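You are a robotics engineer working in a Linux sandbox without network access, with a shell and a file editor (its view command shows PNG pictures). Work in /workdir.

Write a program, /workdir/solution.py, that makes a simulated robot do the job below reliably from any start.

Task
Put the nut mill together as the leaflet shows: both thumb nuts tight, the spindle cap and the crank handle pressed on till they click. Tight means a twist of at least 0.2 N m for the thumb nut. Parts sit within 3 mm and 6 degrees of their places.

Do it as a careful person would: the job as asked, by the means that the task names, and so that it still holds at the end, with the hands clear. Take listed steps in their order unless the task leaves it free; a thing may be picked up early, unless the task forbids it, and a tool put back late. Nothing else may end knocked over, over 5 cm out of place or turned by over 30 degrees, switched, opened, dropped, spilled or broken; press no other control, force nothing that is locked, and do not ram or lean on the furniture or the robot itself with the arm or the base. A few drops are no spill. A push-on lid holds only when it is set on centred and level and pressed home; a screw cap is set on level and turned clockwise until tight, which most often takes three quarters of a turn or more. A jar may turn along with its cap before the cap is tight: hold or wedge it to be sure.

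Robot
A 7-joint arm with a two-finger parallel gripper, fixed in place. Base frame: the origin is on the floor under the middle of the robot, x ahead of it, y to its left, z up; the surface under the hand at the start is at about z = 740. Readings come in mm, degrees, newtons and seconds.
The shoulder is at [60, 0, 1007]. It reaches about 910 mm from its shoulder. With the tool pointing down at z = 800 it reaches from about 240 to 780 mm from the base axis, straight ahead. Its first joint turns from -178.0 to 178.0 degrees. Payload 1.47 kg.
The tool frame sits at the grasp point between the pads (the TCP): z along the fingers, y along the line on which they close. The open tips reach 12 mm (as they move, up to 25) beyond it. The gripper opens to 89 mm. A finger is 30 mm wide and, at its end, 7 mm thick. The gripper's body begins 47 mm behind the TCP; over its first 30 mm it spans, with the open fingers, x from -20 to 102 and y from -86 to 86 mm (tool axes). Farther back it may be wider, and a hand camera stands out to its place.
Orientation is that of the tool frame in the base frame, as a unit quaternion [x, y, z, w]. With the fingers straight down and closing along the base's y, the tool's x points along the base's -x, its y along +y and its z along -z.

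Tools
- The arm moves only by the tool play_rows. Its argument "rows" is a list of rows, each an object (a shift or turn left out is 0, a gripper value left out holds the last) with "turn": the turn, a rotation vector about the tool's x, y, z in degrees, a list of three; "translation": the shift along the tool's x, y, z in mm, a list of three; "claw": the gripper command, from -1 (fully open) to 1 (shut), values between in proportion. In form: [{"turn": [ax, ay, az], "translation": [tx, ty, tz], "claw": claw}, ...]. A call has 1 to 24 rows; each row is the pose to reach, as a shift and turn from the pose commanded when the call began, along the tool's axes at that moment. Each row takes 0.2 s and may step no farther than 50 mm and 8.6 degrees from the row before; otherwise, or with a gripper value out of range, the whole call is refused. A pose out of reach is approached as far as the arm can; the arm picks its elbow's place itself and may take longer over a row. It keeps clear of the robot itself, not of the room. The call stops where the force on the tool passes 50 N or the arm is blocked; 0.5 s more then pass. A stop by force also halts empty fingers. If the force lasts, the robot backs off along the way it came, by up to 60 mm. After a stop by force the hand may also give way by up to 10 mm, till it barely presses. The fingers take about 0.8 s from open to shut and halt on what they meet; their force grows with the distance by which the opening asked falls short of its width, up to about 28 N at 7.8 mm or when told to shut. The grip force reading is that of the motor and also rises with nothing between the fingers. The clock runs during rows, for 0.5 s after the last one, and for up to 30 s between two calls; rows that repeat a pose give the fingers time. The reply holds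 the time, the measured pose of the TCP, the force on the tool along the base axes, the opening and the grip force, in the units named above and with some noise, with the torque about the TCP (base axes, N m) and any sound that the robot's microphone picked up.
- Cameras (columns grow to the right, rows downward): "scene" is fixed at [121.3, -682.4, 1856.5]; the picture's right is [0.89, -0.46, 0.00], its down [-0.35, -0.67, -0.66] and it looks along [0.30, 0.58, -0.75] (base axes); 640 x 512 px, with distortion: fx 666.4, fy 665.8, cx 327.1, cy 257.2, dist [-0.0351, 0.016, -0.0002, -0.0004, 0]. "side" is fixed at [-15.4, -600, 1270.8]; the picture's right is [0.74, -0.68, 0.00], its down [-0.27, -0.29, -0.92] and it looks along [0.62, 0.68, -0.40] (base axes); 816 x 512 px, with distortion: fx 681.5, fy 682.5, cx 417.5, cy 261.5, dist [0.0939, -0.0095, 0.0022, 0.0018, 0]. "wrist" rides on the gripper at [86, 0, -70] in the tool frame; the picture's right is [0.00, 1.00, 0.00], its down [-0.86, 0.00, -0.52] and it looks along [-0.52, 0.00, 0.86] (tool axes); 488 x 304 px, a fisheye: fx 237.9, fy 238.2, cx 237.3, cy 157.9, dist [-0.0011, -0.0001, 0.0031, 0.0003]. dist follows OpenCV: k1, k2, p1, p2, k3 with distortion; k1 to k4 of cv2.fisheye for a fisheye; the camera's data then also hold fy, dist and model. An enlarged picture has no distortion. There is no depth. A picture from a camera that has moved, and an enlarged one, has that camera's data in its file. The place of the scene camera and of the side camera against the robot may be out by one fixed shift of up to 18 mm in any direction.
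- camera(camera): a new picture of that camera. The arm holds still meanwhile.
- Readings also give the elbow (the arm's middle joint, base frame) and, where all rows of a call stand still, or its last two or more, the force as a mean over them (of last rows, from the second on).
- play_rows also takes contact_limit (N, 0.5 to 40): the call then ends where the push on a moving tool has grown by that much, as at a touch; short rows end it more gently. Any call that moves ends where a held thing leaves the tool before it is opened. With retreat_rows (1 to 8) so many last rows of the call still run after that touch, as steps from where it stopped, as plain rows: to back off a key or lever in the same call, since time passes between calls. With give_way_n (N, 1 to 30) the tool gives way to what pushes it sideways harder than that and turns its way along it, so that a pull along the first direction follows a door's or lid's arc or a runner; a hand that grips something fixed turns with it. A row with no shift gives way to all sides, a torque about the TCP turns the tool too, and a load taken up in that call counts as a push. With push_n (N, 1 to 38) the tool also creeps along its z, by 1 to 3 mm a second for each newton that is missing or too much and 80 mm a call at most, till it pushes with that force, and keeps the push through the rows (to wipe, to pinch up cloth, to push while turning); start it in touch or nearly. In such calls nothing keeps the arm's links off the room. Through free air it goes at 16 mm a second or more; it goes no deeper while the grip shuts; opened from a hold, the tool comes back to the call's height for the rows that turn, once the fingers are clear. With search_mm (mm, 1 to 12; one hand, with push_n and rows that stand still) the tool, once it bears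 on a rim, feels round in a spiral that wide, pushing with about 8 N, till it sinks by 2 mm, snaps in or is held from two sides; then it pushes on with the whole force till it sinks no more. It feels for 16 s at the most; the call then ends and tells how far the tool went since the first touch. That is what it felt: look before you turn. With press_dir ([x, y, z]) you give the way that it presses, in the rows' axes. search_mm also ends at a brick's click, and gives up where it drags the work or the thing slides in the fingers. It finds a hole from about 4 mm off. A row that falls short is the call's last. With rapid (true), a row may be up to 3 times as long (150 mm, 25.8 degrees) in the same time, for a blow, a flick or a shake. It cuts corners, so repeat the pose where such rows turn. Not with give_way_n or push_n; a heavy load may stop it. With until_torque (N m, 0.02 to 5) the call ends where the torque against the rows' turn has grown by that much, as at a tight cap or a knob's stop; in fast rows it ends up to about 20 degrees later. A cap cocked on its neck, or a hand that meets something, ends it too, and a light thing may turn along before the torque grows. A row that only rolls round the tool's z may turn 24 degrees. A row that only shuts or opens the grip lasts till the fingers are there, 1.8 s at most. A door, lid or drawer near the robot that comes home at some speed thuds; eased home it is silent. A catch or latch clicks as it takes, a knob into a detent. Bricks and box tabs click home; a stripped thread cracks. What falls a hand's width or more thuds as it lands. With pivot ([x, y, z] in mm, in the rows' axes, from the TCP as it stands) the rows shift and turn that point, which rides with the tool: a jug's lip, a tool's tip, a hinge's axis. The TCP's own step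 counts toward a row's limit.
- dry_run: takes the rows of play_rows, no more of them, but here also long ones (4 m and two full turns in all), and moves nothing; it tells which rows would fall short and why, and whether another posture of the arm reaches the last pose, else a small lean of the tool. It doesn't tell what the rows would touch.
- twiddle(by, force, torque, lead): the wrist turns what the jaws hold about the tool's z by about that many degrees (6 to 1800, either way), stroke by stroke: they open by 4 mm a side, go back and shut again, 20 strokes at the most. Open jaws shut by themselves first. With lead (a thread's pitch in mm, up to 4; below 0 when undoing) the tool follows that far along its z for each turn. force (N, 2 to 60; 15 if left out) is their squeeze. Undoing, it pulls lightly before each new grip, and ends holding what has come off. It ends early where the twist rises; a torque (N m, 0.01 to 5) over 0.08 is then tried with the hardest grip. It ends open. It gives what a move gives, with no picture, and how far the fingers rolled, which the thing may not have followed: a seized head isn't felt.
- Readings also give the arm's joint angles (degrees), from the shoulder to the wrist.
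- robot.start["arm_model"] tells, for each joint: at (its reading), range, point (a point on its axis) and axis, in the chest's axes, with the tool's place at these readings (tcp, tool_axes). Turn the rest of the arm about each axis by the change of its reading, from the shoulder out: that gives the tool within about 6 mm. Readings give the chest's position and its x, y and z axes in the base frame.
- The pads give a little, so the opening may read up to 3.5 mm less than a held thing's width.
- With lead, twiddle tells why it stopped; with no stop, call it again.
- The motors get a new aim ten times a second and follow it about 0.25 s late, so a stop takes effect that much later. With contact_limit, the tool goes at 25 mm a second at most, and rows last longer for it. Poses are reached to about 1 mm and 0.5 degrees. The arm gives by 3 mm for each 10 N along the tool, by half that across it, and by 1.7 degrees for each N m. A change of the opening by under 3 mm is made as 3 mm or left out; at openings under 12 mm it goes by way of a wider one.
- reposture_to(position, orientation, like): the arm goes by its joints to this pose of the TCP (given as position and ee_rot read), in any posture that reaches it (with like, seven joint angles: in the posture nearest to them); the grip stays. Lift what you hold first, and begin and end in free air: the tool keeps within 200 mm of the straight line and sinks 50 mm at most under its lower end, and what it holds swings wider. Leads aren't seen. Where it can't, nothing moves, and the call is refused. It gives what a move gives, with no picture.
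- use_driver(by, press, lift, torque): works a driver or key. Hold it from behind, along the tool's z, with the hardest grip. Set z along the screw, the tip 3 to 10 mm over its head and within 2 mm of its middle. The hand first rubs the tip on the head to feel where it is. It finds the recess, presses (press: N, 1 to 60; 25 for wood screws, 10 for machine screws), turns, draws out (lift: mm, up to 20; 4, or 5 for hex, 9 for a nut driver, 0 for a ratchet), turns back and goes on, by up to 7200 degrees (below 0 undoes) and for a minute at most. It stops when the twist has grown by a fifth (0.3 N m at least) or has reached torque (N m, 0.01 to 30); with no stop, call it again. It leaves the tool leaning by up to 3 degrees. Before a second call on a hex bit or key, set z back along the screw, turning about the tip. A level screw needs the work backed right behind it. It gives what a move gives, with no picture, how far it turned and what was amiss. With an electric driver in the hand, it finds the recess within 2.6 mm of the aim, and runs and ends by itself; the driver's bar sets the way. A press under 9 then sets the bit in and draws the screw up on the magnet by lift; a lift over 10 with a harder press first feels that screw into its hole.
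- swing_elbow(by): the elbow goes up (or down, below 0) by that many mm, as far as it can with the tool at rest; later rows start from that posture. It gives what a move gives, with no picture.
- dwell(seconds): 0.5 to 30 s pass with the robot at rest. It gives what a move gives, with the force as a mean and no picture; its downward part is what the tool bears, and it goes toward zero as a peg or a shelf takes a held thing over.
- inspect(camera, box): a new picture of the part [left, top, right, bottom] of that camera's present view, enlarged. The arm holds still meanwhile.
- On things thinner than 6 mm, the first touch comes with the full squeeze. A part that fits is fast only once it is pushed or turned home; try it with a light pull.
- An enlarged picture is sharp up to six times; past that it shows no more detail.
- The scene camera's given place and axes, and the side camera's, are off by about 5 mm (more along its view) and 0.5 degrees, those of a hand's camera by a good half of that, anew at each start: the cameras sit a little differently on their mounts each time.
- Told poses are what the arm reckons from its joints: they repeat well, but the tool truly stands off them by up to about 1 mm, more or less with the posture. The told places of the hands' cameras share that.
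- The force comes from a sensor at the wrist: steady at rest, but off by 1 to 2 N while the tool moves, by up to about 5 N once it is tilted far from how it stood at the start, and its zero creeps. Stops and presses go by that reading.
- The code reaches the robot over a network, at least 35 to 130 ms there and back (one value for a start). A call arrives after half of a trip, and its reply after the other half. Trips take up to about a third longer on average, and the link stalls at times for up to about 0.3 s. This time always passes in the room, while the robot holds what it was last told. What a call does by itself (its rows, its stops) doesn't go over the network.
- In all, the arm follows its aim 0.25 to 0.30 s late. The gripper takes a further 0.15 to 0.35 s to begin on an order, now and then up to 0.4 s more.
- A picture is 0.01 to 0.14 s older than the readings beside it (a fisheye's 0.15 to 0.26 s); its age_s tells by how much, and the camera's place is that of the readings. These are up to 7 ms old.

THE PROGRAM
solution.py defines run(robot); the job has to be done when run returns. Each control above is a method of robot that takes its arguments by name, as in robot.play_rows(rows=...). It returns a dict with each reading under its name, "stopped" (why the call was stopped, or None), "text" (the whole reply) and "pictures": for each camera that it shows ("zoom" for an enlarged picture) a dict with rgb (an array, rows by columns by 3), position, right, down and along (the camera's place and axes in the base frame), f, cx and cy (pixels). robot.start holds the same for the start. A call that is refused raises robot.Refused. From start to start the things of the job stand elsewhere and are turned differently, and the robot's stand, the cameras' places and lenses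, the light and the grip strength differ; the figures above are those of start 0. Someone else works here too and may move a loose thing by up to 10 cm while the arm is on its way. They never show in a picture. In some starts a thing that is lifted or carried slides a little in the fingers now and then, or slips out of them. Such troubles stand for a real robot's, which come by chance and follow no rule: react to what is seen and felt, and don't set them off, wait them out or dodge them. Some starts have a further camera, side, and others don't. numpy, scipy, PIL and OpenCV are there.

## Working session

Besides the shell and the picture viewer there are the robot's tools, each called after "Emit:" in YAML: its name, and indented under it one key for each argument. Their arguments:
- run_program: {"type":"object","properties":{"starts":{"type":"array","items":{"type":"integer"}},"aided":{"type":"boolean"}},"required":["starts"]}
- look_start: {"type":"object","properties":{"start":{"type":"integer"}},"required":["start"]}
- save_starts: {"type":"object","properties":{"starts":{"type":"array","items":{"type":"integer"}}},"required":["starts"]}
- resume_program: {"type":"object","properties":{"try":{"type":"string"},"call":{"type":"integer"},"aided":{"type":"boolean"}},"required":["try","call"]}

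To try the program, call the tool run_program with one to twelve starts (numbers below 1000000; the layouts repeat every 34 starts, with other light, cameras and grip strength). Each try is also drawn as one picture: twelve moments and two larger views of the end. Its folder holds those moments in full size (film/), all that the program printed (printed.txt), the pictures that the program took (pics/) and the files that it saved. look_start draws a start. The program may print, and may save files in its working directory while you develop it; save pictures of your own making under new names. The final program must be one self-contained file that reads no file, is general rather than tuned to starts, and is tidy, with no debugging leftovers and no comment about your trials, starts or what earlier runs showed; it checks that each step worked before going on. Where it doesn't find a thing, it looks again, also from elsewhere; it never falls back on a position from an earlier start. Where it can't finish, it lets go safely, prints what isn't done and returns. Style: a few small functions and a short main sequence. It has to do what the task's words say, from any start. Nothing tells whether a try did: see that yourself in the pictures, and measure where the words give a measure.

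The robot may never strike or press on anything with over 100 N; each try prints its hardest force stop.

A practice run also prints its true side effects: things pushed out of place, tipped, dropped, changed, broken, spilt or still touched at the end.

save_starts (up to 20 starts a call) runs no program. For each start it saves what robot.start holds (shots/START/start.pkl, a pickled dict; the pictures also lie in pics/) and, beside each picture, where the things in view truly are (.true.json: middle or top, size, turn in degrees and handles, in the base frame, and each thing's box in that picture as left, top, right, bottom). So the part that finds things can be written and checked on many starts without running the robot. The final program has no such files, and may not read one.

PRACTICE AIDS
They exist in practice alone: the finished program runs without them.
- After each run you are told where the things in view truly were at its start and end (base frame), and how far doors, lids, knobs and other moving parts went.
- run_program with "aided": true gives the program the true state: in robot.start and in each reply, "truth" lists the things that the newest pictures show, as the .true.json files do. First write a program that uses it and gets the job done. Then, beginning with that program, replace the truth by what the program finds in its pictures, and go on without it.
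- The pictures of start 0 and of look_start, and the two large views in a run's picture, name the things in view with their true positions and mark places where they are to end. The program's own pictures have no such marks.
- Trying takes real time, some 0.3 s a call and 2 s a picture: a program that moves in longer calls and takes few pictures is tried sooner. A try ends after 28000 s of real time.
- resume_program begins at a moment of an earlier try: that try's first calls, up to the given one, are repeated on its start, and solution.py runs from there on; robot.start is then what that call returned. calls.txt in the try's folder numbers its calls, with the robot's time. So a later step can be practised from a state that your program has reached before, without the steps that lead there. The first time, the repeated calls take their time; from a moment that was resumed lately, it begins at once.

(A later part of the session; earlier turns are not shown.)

```bash
cd /workdir && wc -l src/*.py dev/*.py && cat src/f_plan.py
```

```text
   184 src/a_geom.py
   114 src/b_shapes.py
   197 src/c_fit.py
   159 src/d_hand.py
   195 src/e_find.py
   254 src/f_plan.py
   206 src/g_bench.py
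   257 src/h_work.py
    12 src/z_main.py
    56 dev/common.py
    99 dev/dv.py
    33 dev/lay_data.py
    47 dev/lib0.py
    17 dev/m_dry.py
    84 dev/m_exp1.py
    91 dev/m_exp2.py
    11 dev/m_full.py
    12 dev/m_grip.py
    42 dev/m_lay.py
    12 dev/m_survey.py
    11 dev/m_tip.py
    23 dev/meas0.py
    31 dev/meas1.py
    27 dev/meas2.py
    12 dev/meas3.py
    30 dev/meas4.py
    27 dev/meas5.py
    11 dev/mont.py
     6 dev/sub.py
    11 dev/t_cal.py
    24 dev/t_chain.py
    10 dev/t_crops.py
    11 dev/t_edit.py
    18 dev/t_find.py
    16 dev/t_hand.py
    23 dev/t_lie.py
    19 dev/t_plan.py
    24 dev/t_slide.py
    10 dev/t_stat.py
    18 dev/t_up.py
    23 dev/t_x.py
    10 dev/t_y.py
  2477 total
# ---------------------------------------------------------------- choosing grips

# A hold: the part's width there, how far up the part the finger tips end, its place on it, the step between headings.
Hold = collections.namedtuple("Hold", "width low x y turn", defaults=(0, 0, 15))
HOLDS = {
    "cup": [Hold(4, 36.5, 0, -44, 180), Hold(4, 30, 0, 44, 180)], "deck": [Hold(54, 8)], "burr ring": [Hold(44, 17)],
    "spindle": [Hold(10, 104)], "auger": [Hold(20, 17)], "sleeve": [Hold(19, 52)], "hopper": [Hold(76, 40)],
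    "bridge": [Hold(28, 1.5, 0, 0, 180)], "nut": [Hold(27, 2)], "collar": [Hold(24, 2)],
    "red ring": [Hold(36, 1.5)], "crank": [Hold(21, 2, turn=180), Hold(13, 1.5, 32, 0, 180), Hold(21, 8)],
    "cap": [Hold(22, 2)], "handle": [Hold(27, 12)],
}
DRAG_HOLDS = {"bridge": [Hold(28, 1.5, x, 0, 180) for x in (-48, 48, -56, 56)], "base": [Hold(11, 40, 0, 52, 180)]}
Grip = collections.namedtuple("Grip", "cost width tool goal")
LEANS = (0, 8, 15, 22, 30, 38)
SHOULDER = np.array([60.0, 0.0, 1007.0])


def top_grips(holds, leans=LEANS, base=np.eye(4)):
    """Yields a handicap, a width and tool poses on the part. A leaning finger holds it near its lower corner."""
    for (rank, hold), lean in itertools.product(enumerate(holds), leans):
        inset = min(9, 25 * np.sin(np.radians(lean)))
        place = hold.x, hold.y, hold.low + (15 - inset) * np.sin(np.radians(lean))
        yield 3 * rank ** 0.5 + lean / 4, hold.width, [
            base @ hand_pose(place, heading, lean) @ frame((inset, 0, -tip_reach(hold.width)))
            for heading in range(0, 360, hold.turn)]


def across(width, *heights):
    return [(width, frame((0, 0, z))) for z in heights]


def endwise(length, x=0):
    return [(length, frame((x, 0, length / 2), (90, 0, 0)))]


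# Where a fallen part can be pinched: its width there, and a frame whose y is the line on which the fingers close.
PINCHES = {
    "burr ring": across(44, 15) + endwise(28), "spindle": across(10, 62, 80, 104), "auger": across(20, 17) + endwise(32),
    "sleeve": across(19, 45, 62, 25) + endwise(74), "hopper": across(76, 44) + across(52, 9),
    "nut": across(27, 8, 5) + endwise(14), "collar": across(24, 7) + endwise(12), "red ring": across(36, 6) + endwise(11),
    "crank": endwise(6.5, 32) + [(8, frame((PIN, 0, 21), (0, 0, 90)))] + endwise(15.5),
    "cap": across(22, 7.5) + endwise(18), "handle": across(27, 20) + endwise(43),
}


def side_grips(part, rest):
    """Like top_grips, for a fallen part that is to be put into the rest pose. It may be let go a little above that."""
    poses = part.pose, rest
    for (rank, (width, pinch)), pitch, flip in itertools.product(enumerate(PINCHES[part.kind]), range(5, 360, 10), (0, 180)):
        turned, options = pinch @ frame(turn=(0, pitch, 0)) @ flat(yaw=flip), []
        if all(tilt_of(pose @ turned) > 121 and abs((pose @ turned)[2, 1]) < 0.1 for pose in poses):
            for depth, aside in itertools.product((10, 7, 4.5, 2.5), np.linspace(-10, 10, 9)):
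                tool = turned @ frame((aside, 0, depth - tip_reach(width)))
                now, then = (apply(pose @ tool, [(x, 0, tip_reach(width)) for x in (-15, 15)])[:, 2].min() - TABLE for pose in poses)
                if now > 1.2 and then > -8:
                    options.append((rank - depth / 3 + aside ** 2 / 40 + max(0, 1 - then) / 3 + 3.4, tool))
        for handicap, tool in sorted(options, key=lambda option: option[0]):
            if straddles(part.shape, tool, width, poses):
                yield handicap + (180 - tilt_of(part.pose @ tool)) / 20, width, [tool]
                break


def straddles(shape, tool, width, poses):
    """Whether the open fingers can come down over the shape in those poses, and shut without meeting it elsewhere."""
    local = apply(inv(tool), shape.skin)
    passing = np.concatenate([local - rise * (pose @ tool)[2, :3] for pose in poses for rise in (0, 12, 25, 45)])
    return gripper_shape(width + 2).distance(local).min() > 0 and gripper_shape(open_for(width)).distance(passing).min() > 2


def open_for(width):
    return int(np.clip(width + 12, 20, 89))


def wrist_of(tool):
    flange = tool[:3, 3] - 247 * tool[:3, 2]
    outward = np.r_[flange[:2] - SHOULDER[:2], 0]
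    outward -= tool[:3, 2] * (outward @ tool[:3, 2])
    return flange - 76 * outward / norm(outward)


def stretch(tool):
    """By how many mm the pose lies beyond the arm's easy reach."""
    return norm(wrist_of(tool) - SHOULDER) - 640


def crowding(tool):
    """By how many mm the pose lies too near the arm's column."""
    return 185 - norm(wrist_of(tool)[:2])


def shortfall(mill):
    """By how many mm the upright hand misses the cup's front wall or a nut's place over a stud."""
    tools = [mill.pose @ hand_pose(place, 0) for place in ((0, -49, 74), (-STUD, 0, 240), (STUD, 0, 240))]
    return max(max(stretch(tool), crowding(tool)) for tool in tools)


def forearm(tool):
    wrist = wrist_of(tool)
    elbow = (wrist + SHOULDER) / 2 + UP * np.sqrt(max(322 ** 2 - norm(wrist - SHOULDER) ** 2 / 4, 0))
    return np.linspace(wrist, elbow, 8)


def raised(tool, rise):
    """The pose lifted, and moved in or out to where the arm reaches it."""
    lifted = above(tool, rise)
    for excess, way in ((stretch, -2), (lambda pose: crowding(pose) - 10, 2)):
        while excess(lifted) > 0:
            lifted = frame(apply(flat(yaw=bearing(tool[:3, 3])), (way, 0, 0))) @ lifted
    return lifted


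def worth_of(free, places):
    """How easy it is to get at a part that has so much free room at these places."""
    return np.minimum(free, 40) + free / 50 - 0.2 * np.maximum(abs(norm(places) - 550) - 120, 0)


class Room:
    """The known things; for each cell how far it is outside the work area and whether it is cluttered; the tool
    poses at which a grip has failed; and how high a part has to be lifted over its goal."""

    def __init__(self, things, outside, clutter, failed=(), headroom=0):
        self.things, self.outside, self.clutter, self.failed, self.headroom = things, outside, clutter, failed, headroom
        self.skin = np.concatenate([thing.skin for thing in things])

    def clearance(self, tool, opening):
        """The least room between the arm and the obstacles on its way down to the pose."""
        hand, near = gripper_shape(opening), self.skin[norm(self.skin[:, :2] - tool[:2, 3]) < 260]
        room = min(30, norm(self.skin[:, None] - forearm(tool)).min() - 55)
        for pose in (raised(tool, rise) for rise in (0, 12, 25, 45, 70, 100, 140)):
            local = apply(inv(pose), near)
            room = hand.distance(local[(abs(local - (25, 0, 0)) < (115, 125, 260)).all(1) & (local[:, 2] < 55)]).min(initial=room)
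            for sheet in (thing for thing in self.things if thing.kind == "leaflet"):
                room = min(room, sheet.shape.distance(apply(inv(sheet.pose) @ pose, hand.skin)).min() - 4)
            if room < 1:
                break
        return room

    def cost(self, tool, opening, headroom=0):
        """How awkward it is to bring the tool there; infinite where it cannot go."""
        (roll, lean), far = polar(tool)[3:], max(stretch(tool), stretch(above(tool, headroom)))
        body = gripper_shape(opening).skin
        body = apply(tool, body[body[:, 2] < -45])
        cluttered = abs(lean) > 32 and at_cells(self.clutter, body)[body[:, 2] < TABLE + 70].any()
        if (far > 0 or crowding(tool) > 0 or abs(roll) > 162 - abs(lean) / 4 or tilt_of(tool) < 119
                or body[:, 2].min() < TABLE + 8 or cluttered):
            return np.inf
        room = self.clearance(tool, opening)
        strain = abs(roll) / 180 + max(0, far + 15) / 10 + max(0, -lean) / 20
        repeats = sum(norm((tool - old)[:3, 3]) < 15 and norm(turn_of(inv(old) @ tool)) < 25 for old in self.failed)
        return np.inf if room < 1 else strain + 20 / room + 8 * repeats

    def free(self):
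        """For every other cell, how far it is from the nearest thing or the edge of the work area."""
        free = 18 - self.outside[::2, ::2]
        for thing, height in itertools.product(self.things, (3, 45)):
            points = plane(height, CELLS[::2, ::2]).reshape(-1, 3)
            free = np.minimum(free, thing.shape.distance(apply(inv(thing.pose), points)).reshape(free.shape))
        return free.astype(np.float32)

    def slides(self, part, distances):
        """Yields the part slid that far where its way is free, each time with the room that it passes through."""
        for distance, heading in itertools.product(distances, range(0, 360, 30)):
            shift = apply(flat(yaw=heading), (distance, 0, 0))
            passing = [[Thing(t.kind, frame(-k * shift) @ t.pose, t.shape) for t in self.things] for k in np.linspace(0, 1, 6)]
            gaps = [min(t.shape.distance(apply(inv(t.pose), part.skin)).min() for t in things) for things in passing]
            before, after = (at_cells(self.outside, part.skin + s).max() for s in (0, shift))
            if min(gaps[1:]) > min(gaps[0], 4) and after < max(before, 18):
                yield Thing(part.kind, frame(shift) @ part.pose), Room(sum(passing, []), self.outside, self.clutter, self.failed)

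    def places(self, kind, rest):
        """Free poses for a part in the rest pose: the roomiest for each way it may be turned, then the next best."""
        cells, rounds = CELLS[::2, ::2], [[] for _ in range(8)]
        for yaw in range(0, 360, 30):
            part = Thing(kind, flat(yaw=yaw) @ rest)
            outline = ((part.skin - part.middle)[:, :2] / (2 * CELL) + 20).round().astype(np.int32)
            free = cv2.erode(self.free, cv2.fillConvexPoly(np.zeros((41, 41), np.uint8), cv2.convexHull(outline), 1))
            worth = worth_of(free, cells)
            for places in rounds:
                spot = np.unravel_index(np.where(free > 6, worth, -np.inf).argmax(), free.shape)
                if free[spot] > 6:
                    places.append(flat(*cells[spot] - part.middle[:2]) @ part.pose)
                free[norm(cells - cells[spot]) < 60] = 0
        return rounds


def plan_grip(part, goals, room, grips=None):
    """The best grip that suits both where the part is and one of the goal poses, or None."""
    best = Grip(40, None, None, None)
    for handicap, width, tools in grips or (side_grips(part, flat(z=TABLE)) if part.lying else top_grips(HOLDS[part.kind])):
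        if handicap + 1 > best.cost:
            continue
        costs = [handicap + room.cost(part.pose @ tool, open_for(width)) for tool in tools]
        for k in np.argsort(costs)[:None if part.oriented else 1]:
            for goal in goals if costs[k] + 0.6 < best.cost else ():
                cost = costs[k] + room.cost(goal @ tools[k], open_for(width), room.headroom)
                if cost < best.cost:
                    best = Grip(cost, width, tools[k], goal)
    return best if best.width else None


def turns_of(kind, pose):
    """The poses in which an upright part sits the same."""
    return [pose @ flat(yaw=yaw) for yaw in range(0, 360, SYMMETRY.get(kind, 15))]


def plan_move(part, rest, room, good):
    """A grip that puts the part into the rest pose at a free place that is good, or None."""
    holds = []
    for handicap, width, tools in side_grips(part, rest) if part.lying else top_grips(HOLDS[part.kind]):
        spins = [np.eye(4)] if part.oriented else turns_of(part.kind, np.eye(4))
        for tool in tools if part.oriented else tools[:1]:
            costs = [handicap + room.cost(part.pose @ spin @ tool, open_for(width)) for spin in spins]
            if min(costs) < 40:
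                holds.append((min(costs), width, tool, spins[np.argmin(costs)]))
    holds = sorted(holds, key=lambda hold: hold[0])[:8]
    for places in room.places(part.kind, rest) if holds else ():
        grips = [min((Grip(cost + room.cost(place @ tool, open_for(width)), width, spin @ tool, place @ inv(spin))
                      for cost, width, tool, spin in holds), key=lambda grip: grip.cost) for place in places]
        for grip, place in sorted(zip(grips, places), key=lambda option: option[0].cost):
            if grip.cost < 40 and good(Thing(part.kind, place)):
                return grip
    return None


def plan_righting(part, seats, room):
    """The next grip on the part's way from its head to its side, its foot and its seat; or None."""
    if tilt_of(part.pose) > 135:
        return plan_move(part, on_side(part.shape.skin[:, 0].max()), room, bool)
    if part.kind == "spindle":
        return plan_grip(part, seats, room)
    return plan_move(part, flat(z=TABLE), room, lambda moved: plan_grip(moved, seats, room, top_grips(HOLDS[part.kind], (0,))))


def plan_drag(part, slides):
    """A grip, too weak to lift the part, for the first of the slides that has one; or None."""
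    for moved, room in slides:
        if grip := plan_grip(part, [part.pose], Room(room.things + [part], room.outside, room.clutter), top_grips(DRAG_HOLDS[part.kind])):
            return grip._replace(goal=moved.pose)
    return None


def plan_rake(part, room):
    """Where the shut fingers can bear on the part and draw it to where it is easier to get at; or None."""
    spots = np.unique(part.middle + shift_grid(72, 6)[:, :3, 3] + 60 * UP, axis=0)
    for _ in range(80):
        spots[:, 2] -= np.clip(part.shape.distance(apply(inv(part.pose), spots)), 0, 4)
    ring = np.array([(5, 0, -3), (-5, 0, -3), (0, 5, -3), (0, -5, -3)])
    solid = (part.shape.distance(apply(inv(part.pose), (spots[:, None] + ring).reshape(-1, 3))).reshape(-1, 4) < 1).all(1)
    spots = sorted(spots[solid & (spots[:, 2] > TABLE)], key=lambda spot: norm(spot - part.middle))
    slides = sorted(room.slides(part, (30, 50, 70)), key=lambda s: -worth_of(at_cells(room.free, s[0].middle), s[0].middle[:2])[0])
    return None
```

```bash
cd /workdir && cat src/g_bench.py src/h_work.py src/z_main.py
```

```text
# ---------------------------------------------------------------- keeping track of the table

SEEN = 0.38


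def spots(azimuths, radii):
    return [(azimuth, radius) for k, azimuth in enumerate(azimuths) for radius in radii[::(-1) ** k]]


SWEEPS = [spots((39, 13, -13, -39), (350, 515, 700, 890)), spots((-52, -26, 0, 26, 52), (400, 600, 800))]


def sweep(hand, places):
    """Takes two pictures of the table at each azimuth and radius."""
    hand.rise(310)
    views, z = [], hand.aim[2, 3] if hand.load else TABLE + 310
    for azimuth, radius in places:
        reach, lean = (np.interp(radius, (350, 515, 700, 890), v) for v in ((380, 480, 600, 720), (0, 10, 20, 30)))
        hand.swing(raised(hand_pose(apply(flat(yaw=azimuth), (reach, 0, z)), azimuth, lean), 0))
        views += [hand.picture(box) for box in ((60, 0, 245, 185), (230, 0, 415, 185))]
    return Survey(views)


def views_around(hand, base):
    azimuth, views = bearing(base.place), []
    hand.swing(hand_pose(base.place + 310 * UP, azimuth))
    hand.untwist(hand.aim)
    for roll, height in ((-135, 230), (-45, 300), (45, 230), (135, 300)):
        hand.swing(hand_pose(apply(flat(*base.place, azimuth + roll), (30, 0, height)), azimuth + roll))
        views.append(hand.look(base, 25))
    return views


def close_up(hand, thing):
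    """Takes enlarged pictures of a thing on the table from two sides."""
    azimuth, radius, views = bearing(thing.middle), norm(thing.middle[:2]), []
    for side in (-7, 7):
        place = apply(flat(yaw=azimuth + side), (np.clip(radius - 50, 330, 650), 0, TABLE + 285))
        hand.swing(raised(hand_pose(place, azimuth - 3 * side, np.interp(radius, (380, 850), (0, 30))), 0))
        views.append(hand.look(thing, 15))
    return Survey(views)


def first_look(hand):
    """Finds the base and calibrates the camera on it; returns the base and the survey of the table."""
    told = hand.mount.copy()
    hand.rise(360)
    hand.untwist(hand_pose(apply(flat(yaw=39), (380, 0, TABLE + 360)), 39))
    for places in SWEEPS * 2:
        survey = sweep(hand, places)
        base = survey.choose(survey.standing("base", base_shape()), [])
        if base and calibrate(base, views_around(hand, base), survey) > 0.55:
            return base, Survey(survey.views)
        hand.mount[:] = told
    raise Mishap("the base cannot be found")


def likeliest(sightings, lead=0.03):
    """Of the (score, pose) pairs the first, unless the next one leads by that much."""
    return max(enumerate(sightings), key=lambda entry: entry[1][0] - lead * entry[0])[1]


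class Bench:
    """What is known of the table: the mill as far as it is built, and the things around it."""

    def __init__(self, hand):
        self.hand, self.failed = hand, []
        self.mill, survey = first_look(hand)
        self.things, missing = [self.mill] + survey.leaflet(), []
        for kind in list(COLOURS)[1:]:
            for _ in range(2 if kind in ("nut", "sleeve") else 1):
                thing = survey.choose(survey.standing(kind), self.things)
                (self.things if thing else missing).append(thing or Thing(kind, np.eye(4)))
        parts = [t for t in self.things if t.kind != "leaflet"]
        refine(parts, survey.views, self.things, reaches=(1.5, 1, 0.7, 0.5), calibrate=True)
        log("mount", hand.mount[:3, 3], turn_of(hand.mount))  # dev
        area = ConvexHull(np.concatenate([t.skin[:, :2] for t in parts])).equations
        self.outside = (CELLS @ area[:, :2].T + area[:, 2]).max(-1)
        self.clutter = np.zeros(self.outside.shape)
        for thing in missing:
            self.search(thing, SWEEPS[::-1])
            self.things.append(thing)
        self.clutter[(cv2.dilate(unexplained(survey.views, self.things), np.ones((9, 9))) > 0.2) & (self.outside > 5)] = 1

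    def part(self, kind):
        return next(t for t in self.things if t.kind == kind)

    def others(self, thing):
        return [t for t in self.things if t is not thing]

    def room(self, part):
        return Room(self.others(part), self.outside, self.clutter, self.failed)

    def search(self, thing, sweeps=None):
        """Looks for a thing that has moved or fallen over: near its last place, then all over the table."""
        azimuth, radius = bearing(thing.place), norm(thing.place[:2])
        resting = [t for t in self.others(thing) if t is not self.hand.load]
        for places in sweeps or [spots((azimuth - 8, azimuth + 8), (radius - 60, radius + 60))] + SWEEPS:
            survey = sweep(self.hand, places)
            pushed = [t for t in resting if t.kind in HOLDS and survey.lacks(t, resting)]
            still = [t for t in resting if t not in pushed]
            if self.find(thing, survey, still, (self.clutter > 0) | (self.outside > 250)):
                for other in pushed:
                    self.find(other, survey, still + [thing], norm(CELLS - other.place[:2]) > 120)
                return
        raise Mishap(f"the {thing.kind} cannot be found")

    def find(self, thing, survey, resting, barred):
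        """Takes the thing's pose from the survey, and checks it from nearer if the thing can fall over."""
        kind, known = thing.kind, [t for t in resting if (t.kind, thing.kind) != ("stand", "spindle")]
        shape, yaws = (thing.shape, yaw_of(thing.pose) + np.arange(-44, 45, 4)) if thing is self.mill else (None, None)
        candidates = list(survey.standing(kind, shape, yaws, barred))
        candidates += survey.lying(kind, resting, barred) if kind in LYING else []
        found = survey.choose(candidates, known)
        if found and kind in LYING:
            found = close_up(self.hand, found).choose(candidates, known, blur=0.5)
        FINDS.append((len(SHOTS), kind, [(t.kind, t.pose.copy()) for t in known], STEP[0], [t.pose for t in candidates], found and found.pose))  # dev
        if found:
            mistaken = kind == "nut" and found.pose[:3, 2] @ thing.pose[:3, 2] < -0.5  # its two ends look alike
            thing.pose, thing.shape = found.upended if mistaken else found.pose, found.shape
        return found

    def measure(self, thing, view, shifts, slack, others, blur=0.7, pivot=np.eye(4)):
        """How well the view shows the thing within the shifts of its pose, and in which pose it does."""
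        trial = Thing(thing.kind, thing.pose, thing.shape)
        snap(trial, [view], shifts, others, blur, pivot)
        met = refine([trial], [view], others, slack, (2, 1.5, 1, 0.7, 0.5, 0.4, 0.4), pivot=pivot)
        score = snap(trial, [view], np.eye(4)[None], others, 0.35 if "tip" in thing.kind else 0.7)
        log("   see", thing.kind, float(score), float(met), "d", (trial.place - thing.place) @ view.tool[:3, :3], "turn", turn_of(inv(thing.pose) @ trial.pose), versus(self.hand, trial))  # dev
        shot(view, [trial], others, thing.kind)  # dev
        note(self, trial, thing.pose, score, others)  # dev
        return score, trial.pose

    def sight(self, thing, reach, others=None):
        """Measures a resting thing that is at most reach mm off; false if its place is in view and it is not there."""
        view, others = self.hand.look(thing, reach + 6), others or self.others(thing)
        yaws = np.arange(-3, 3.1) if thing.oriented else [0]
        score, pose = likeliest(self.measure(thing, view, shift_grid(r, r / 8, yaws), ON_TABLE, others, max(r / 7, 0.6), thing.level)
                                for r in ((3, reach) if reach > 4 else (reach,)))
        if score > SEEN:
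            thing.pose = pose
        return score > SEEN or len(view.edges(thing, others)) < 25 or not view.inside(view.pixels(thing.middle))

    def sight_load(self):
        """Measures how the load sits in the fingers; it may have slid down in them."""
        hand, load = self.hand, self.hand.load
        view, slack = hand.look(load, 16), (0.07, 1, 3, 0.3, 0.2, 1)
        score, pose = likeliest(self.measure(load, view, lifts(heights), slack, [self.mill], pivot=hand.pads)
                                for heights in (np.r_[-1.5:2:0.5], np.r_[-13:-1.5:0.5, 2:6:0.5]))
        if score > 0.3:
            load.pose, hand.held = pose, inv(hand.pose) @ pose

    def sight_on_mill(self, part, seat, span):
        """Looks for the part on its seat and up to span mm above; returns its height there, or None."""
        trial = Thing(part.kind, self.mill.pose @ seat)
        view, slack = self.hand.look(trial, 10 + span / 2), (0.1, 0.1, 1, 0.1, 0.1, 2)
        near = shift_grid(2 if part.kind == "cup" else 0.5, 0.5, range(-5, 6) if part.kind == "crank" else [0])
        score, pose = likeliest((self.measure(trial, view, shifts, slack, [self.mill]) for shifts in (near, lifts(np.r_[4:span:0.5]))), 0.05)
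        log("SEAT", part.kind, float(score), (inv(trial.pose) @ pose)[:3, 3], round(yaw_of(inv(trial.pose) @ pose), 1), versus(self.hand, trial, True))  # dev
        if score < SEEN:
            return None
        part.pose = pose
        return pose[2, 3] - trial.place[2]

    def hover(self, seat, roll):
        place = apply(self.mill.pose, (*seat[:2, 3], self.mill.shape.top + 70))
        self.hand.rise(place[2] - TABLE)
        self.hand.swing(raised(hand_pose(place, bearing(place) + roll), 0), 89)

    def locate(self, part, seat, span):
        """Finds the part on the mill, from up to three sides, or else on the table; returns its height over the seat."""
        if self.over_mill(part):
            for roll in (None, -100, 100):
                if roll:
                    self.hover(seat, roll)
                height = self.sight_on_mill(part, seat, span if roll else 20)
                if height is not None:
                    return height
        self.search(part)
        return np.inf

    def over_mill(self, part):
        return self.mill.shape.distance(apply(inv(self.mill.pose), [(*part.place[:2], TABLE + 5)]))[0] < 20

    def crank_turn(self, seat):
        """By how many degrees the crank has turned out of its place."""
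        crank, turns = Thing("crank", self.mill.pose @ seat), np.array([flat(yaw=yaw) for yaw in range(-180, 180)])
        for roll in (0, 100, -100):
            self.hover(flat(), roll)
            score, pose = self.measure(crank, self.hand.look(self.mill, 20), turns, (0.5, 0.5, 0.3, 0.1, 0.1, 5), [], pivot=inv(DROOP))
            log("CRANK", float(score), yaw_of(inv(crank.pose) @ pose), versus(self.hand, crank, True))  # dev
            if score > 0.3:
                return yaw_of(inv(crank.pose) @ pose)
        raise Mishap("the crank is not seen")

    def relax_arm(self):
        if self.hand.twisted():
            log("UNTWIST", self.hand.joints)  # dev
            self.hand.swing(hand_pose(self.mill.place + 360 * UP, bearing(self.mill.place)))
            self.hand.untwist(self.hand.aim)

    def join(self, part, seat):
        self.things.remove(part)
        self.mill.shape.add(part.shape, seat)


# ---------------------------------------------------------------- handling parts

CRUISE, BRIDGE_TOP, BROAD = 285.0, 154.0, ("deck", "bridge")
DROOP = frame((0, 0, 0.6), (0, 3.6, 0))


def at_height(tool, height):
    return raised(tool, TABLE + height - tool[2, 3])


def take(bench, part, grip):
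    """Comes down on the part, measuring it on the way, and grips it."""
    hand = bench.hand
    bench.failed.append(part.pose @ grip.tool)
    hand.swing(at_height(part.pose @ grip.tool, CRUISE), open_for(grip.width))
    clear = part.skin[:, 2].max() - apply(part.pose @ grip.tool, (0, 0, tip_reach(grip.width)))[2]
    require(bench.sight(part, 8), f"the {part.kind} is not at its place")
    hand.line(raised(part.pose @ grip.tool, clear + 25))
    require(bench.sight(part, 4), f"the {part.kind} has moved")
    hand.line(raised(part.pose @ grip.tool, clear + 10))
    require(not hand.meets(part.pose @ grip.tool, 4, 6), f"something is in the way of the {part.kind}")
    require(bench.sight(part, 3), f"the {part.kind} has moved")
    hand.grasp(part, grip)
    bench.failed.pop()
    if part.shape is SHAPES["spindle in stand"]:
        part.shape = SHAPES["spindle"]
        bench.things.append(Thing("stand", above(part.pose, -IN_STAND)))


def carry_over(bench, pose):
    """Carries the load over that pose, higher than the mill."""
    hand = bench.hand
    body = np.r_[apply(hand.held, hand.load.shape.skin), gripper_shape(round(hand.opening)).skin]
    height = bench.mill.shape.top + 40 - min((body @ tool[2, :3]).min() for tool in (hand.aim, hand.bring(pose)))
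    hand.rise(height)
    hand.swing(at_height(hand.bring(pose), height))
    bench.sight_load()


def set_down(bench, place):
    hand = bench.hand
    carry_over(bench, place)
    hand.line(raised(hand.bring(place), 30))
    bench.sight_load()
    if not hand.meets(hand.bring(above(place, 12)), 4, 5):
        hand.meets(hand.bring(above(place, -1.5)), 1, 4)
    part = hand.load
    hand.release()
    part.pose = place


def make_room(bench, part, seats):
    """Moves a part that no grip can take straight to its seat."""
    hand, room = bench.hand, bench.room(part)
    grip = plan_righting(part, seats, room)
    if not grip and part.lying:
        grip = plan_move(part, part.pose, room, lambda moved: plan_righting(moved, seats, room))
    if grip:
        log("regrip", part.kind, float(grip.cost), polar(part.pose @ grip.tool), polar(grip.goal @ grip.tool))  # dev
        take(bench, part, grip)
        set_down(bench, grip.goal)
    elif grip := plan_drag(part, seats, room):
        log("drag", part.kind, float(grip.cost), polar(part.pose @ grip.tool), polar(grip.goal @ grip.tool))  # dev
        take(bench, part, grip)
        hand.feel(above(hand.bring(grip.goal), 1), 3, 6)
        hand.release()
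    require(grip, f"the {part.kind} cannot be gripped where it is")
    hand.rise(CRUISE)
    if part.lying:
        bench.search(part)


def height_over(seat, thing):
    return apply(inv(seat), thing.place)[2]


def preview(bench, step, grip):
    """Measures the mill from where the hand is going to hold a part so broad that it hides the mill."""
    tool = above(grip.goal @ grip.tool, step.entry + 22)
    bench.hand.swing(at_height(tool, CRUISE), 89)
    bench.hand.line(tool)
    bench.sight(bench.mill, 8)
    bench.hand.rise(CRUISE)


def line_up(bench, step, seat):
    """Holds the part over its seat and measures both; returns the pose that the part is to take."""
    hand, mill = bench.hand, bench.mill
    hand.line(hand.bring(mill.pose @ seat @ flat(z=step.entry + (36 if step.guide else 22))))
    require(bench.sight(mill, 8), "the mill has moved")
    goal = mill.pose @ seat
    tip = step.guide and Thing(step.guide, goal @ flat(z=step.entry))
    if tip and bench.sight(tip, 2 if step.guide == "stud tip" else 3, [hand.load]):
        goal[:3, 3] = apply(tip.pose, (0, 0, -step.entry))
    bench.sight_load()
    return goal


def lower(hand, step, goal):
    """Lowers the part until it is stopped or at its seat; tells whether it has gone in."""
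    end = step.short or -1.5
    hand.line(hand.bring(goal @ flat(z=step.entry + 12)))
    for height, pace, limit in ((step.entry - 6, 1.2, 4), (end + 7, 4, 8), (end, 1, 6)):
        tool = hand.bring(goal @ flat(z=max(height, end)))
        if tool[2, 3] < hand.pose[2, 3] - 1 and hand.meets(tool, pace, limit):
            break
    log("   lowered to", float(height_over(goal, hand.load)))  # dev
    return height_over(goal, hand.load) < step.short + step.play


def insert(bench, step, seat):
    """Carries the part to the mill and into its seat. Where it meets a rim, aims again a little aside."""
    hand, mill = bench.hand, bench.mill
    foreseen = mill.pose @ seat
    carry_over(bench, foreseen)
    if not bench.sight(mill, 8):
        bench.search(mill)
        carry_over(bench, mill.pose @ seat)
    for k, aside in enumerate(((0, 0, 0), (0, 0, 0), (0.9, 0, 0), (-0.9, 0, 0), (0, 0.9, 0), (0, -0.9, 0))):
        goal = frame(hand.aim[:3, :3] @ aside) @ line_up(bench, step, seat)
        if k == 0 and step.kind in BROAD and norm((goal - foreseen)[:3, 3]) < 4:
            log("   foreseen", (inv(foreseen) @ goal)[:3, 3], float(yaw_of(inv(foreseen) @ goal)))  # dev
            goal = foreseen
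        if lower(hand, step, goal):
            return
        hand.feel(frame((step.entry + 10 - height_over(goal, hand.load)) * goal[:3, 2]) @ hand.aim, 4, 20)
    raise Mishap(f"the {step.kind} does not go in")


def slide_back(bench):
    bench.hand.line(above(bench.hand.aim, 2))
    bench.hand.feel(frame(5 * bench.mill.pose[:3, 1]) @ bench.hand.aim, 1, 3)


def tighten(bench):
    """Screws the nut tight. One that lies on the bridge and still spins freely is upside down, and comes off again."""
    hand, nut = bench.hand, bench.hand.load
    gap = height_over(bench.mill.pose, nut) - BRIDGE_TOP
    for _ in range(2 if gap < 3 else 5):
        if stopped := hand.twiddle(by=1800, force=15, torque=0.3, lead=1.25):
            break
    if gap < 3 and not stopped and (grip := plan_move(nut, flat(z=TABLE), bench.room(nut), bool)):
        hand.rise(CRUISE)
        take(bench, nut, grip)
        set_down(bench, grip.goal)
        nut.pose = nut.upended
    require("twist" in str(stopped), "the nut does not get tight")


def press(bench):
    hand = bench.hand
    free = hand.force
    for _ in range(12):
        if not hand.clicked and norm(hand.force - free) < 30:
            hand.feel(frame(-3 * hand.load.pose[:3, 2]) @ hand.aim, 1, 20)
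    log("   pressed", (inv(bench.mill.pose) @ hand.load.pose)[:3, 3], hand.clicked, hand.force)  # dev
    hand.line(hand.pose)
    require(hand.clicked, f"the {hand.load.kind} does not click")


def press_and_align(bench):
    """Presses the handle on, and by it turns the crank into line with the bridge."""
    hand, mill = bench.hand, bench.mill
    press(bench)
    off = bearing(apply(inv(mill.pose), hand.load.place))
    log("   crank off", float(off))  # dev
    if abs(off) > 2:
        turns = np.linspace(0, -off, int(abs(off) / 3) + 2)
        hand.travel([mill.pose @ flat(yaw=turn) @ inv(mill.pose) @ hand.aim for turn in turns])


# ---------------------------------------------------------------- the job

# A step: the part's seat on the base; how high over it the part meets the mill; the tip that it goes over; how high
# the hand has to let go; how much higher the part may stop and still be in; and what is done with it then.
Step = collections.namedtuple("Step", "kind seat entry guide short play finish", defaults=(None, 0, 2.5, None))
STEPS = [
    Step("cup", flat(z=12), 54, finish=slide_back),
    Step("deck", flat(z=66), 104),
    Step("burr ring", flat(z=72), 15),
    Step("spindle", flat(z=68), 32),
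    Step("auger", flat(z=102), 98, "spindle tip", short=11),
    Step("sleeve", flat(-STUD, 0, 72), 98, "stud tip"),
    Step("sleeve", flat(STUD, 0, 72), 98, "stud tip"),
    Step("hopper", flat(z=87), 113, short=11),
    Step("bridge", flat(z=146), 54),
    Step("nut", flat(-STUD, 0, BRIDGE_TOP), 16, "stud tip", play=12, finish=tighten),
    Step("nut", flat(STUD, 0, BRIDGE_TOP), 16, "stud tip", play=12, finish=tighten),
    Step("collar", flat(z=BRIDGE_TOP), 46, "spindle tip"),
    Step("red ring", flat(z=166), 34, "spindle tip"),
    Step("crank", flat(z=177), 23, "spindle tip"),
    Step("cap", flat(z=194), 6, "spindle tip", play=5, finish=press),
    Step("handle", flat(z=177) @ DROOP @ flat(PIN, 0, 7), 26, "pin tip", play=12, finish=press_and_align),
]


def resting(step):
    """Where the part lies once it is let go: the crank hangs a little on the spindle."""
    return step.seat @ DROOP if step.kind == "crank" else step.seat


def mount(bench, step, part):
    """Takes the part from where it is to its seat, fastens it and lets go."""
    hand, mill = bench.hand, bench.mill
    seat = flat(y=-5) @ step.seat if step.kind == "cup" else step.seat
    if step.kind == "handle":
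        seat = flat(yaw=bench.crank_turn(flat(z=177) @ DROOP)) @ seat
    for _ in range(5):
        bench.relax_arm()
        seats = turns_of(step.kind, mill.pose @ seat @ flat(z=step.short))
        grips = top_grips(HOLDS["nut"], (0,)) if step.kind == "nut" else None
        if grip := (step.kind == "spindle" or not part.lying) and plan_grip(part, seats, bench.room(part), grips):
            break
        make_room(bench, part, seats)
    require(grip, f"the {step.kind} cannot be gripped where it is")
    log("plan", step.kind, float(grip.cost), polar(part.pose @ grip.tool), polar(grip.goal @ grip.tool))  # dev
    seat = inv(mill.pose) @ grip.goal @ flat(z=-step.short)
    if step.kind in BROAD:
        preview(bench, step, grip)
    take(bench, part, grip)
    if not (bench.over_mill(part) and height_over(mill.pose @ seat, part) < step.play):
        insert(bench, step, seat)
    if step.finish:
        step.finish(bench)
    hand.release()
    hand.line(above(hand.aim, 25), 8)


def back_off(bench):
    """Puts down what the hand holds and takes the hand out of the way."""
    hand = bench.hand
    with contextlib.suppress(Mishap):
        if hand.load and norm(hand.load.place - hand.taken_from[:3, 3]) > 5:
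            set_down(bench, hand.taken_from)
    hand.release()
    hand.rise(CRUISE)


def fit(bench, step):
    """Fits one part and sees that it sits. After a mishap, finds the part again and starts over."""
    part = bench.part(step.kind)
    for _ in range(12):
        try:
            mount(bench, step, part)
            fastened = True
        except Mishap as mishap:
            log("MISHAP", mishap, bool(bench.hand.load), "hand at", (inv(bench.mill.pose) @ bench.hand.pose)[:3, 3], versus(bench.hand, part, True))  # dev
            print(f"{mishap}; looking again")
            back_off(bench)
            fastened = not step.finish
        height = bench.locate(part, resting(step), step.entry + 6)
        if fastened and height < 2.5:
            bench.hand.rise(CRUISE)
            return bench.join(part, step.seat)
    raise Mishap(f"the {step.kind} could not be fitted")


def run(robot):
    hand, bench, todo = Hand(robot), None, list(STEPS)
    try:
        bench = Bench(hand)
        while todo:
            fit(bench, todo[0])
            todo.pop(0)
        print("The mill is put together.")
    except Mishap as mishap:
        print(f"Stopping: {mishap}. Not fitted: {', '.join(step.kind for step in todo)}.")
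        with contextlib.suppress(Mishap):
            back_off(bench) if bench else hand.rise(CRUISE)
```

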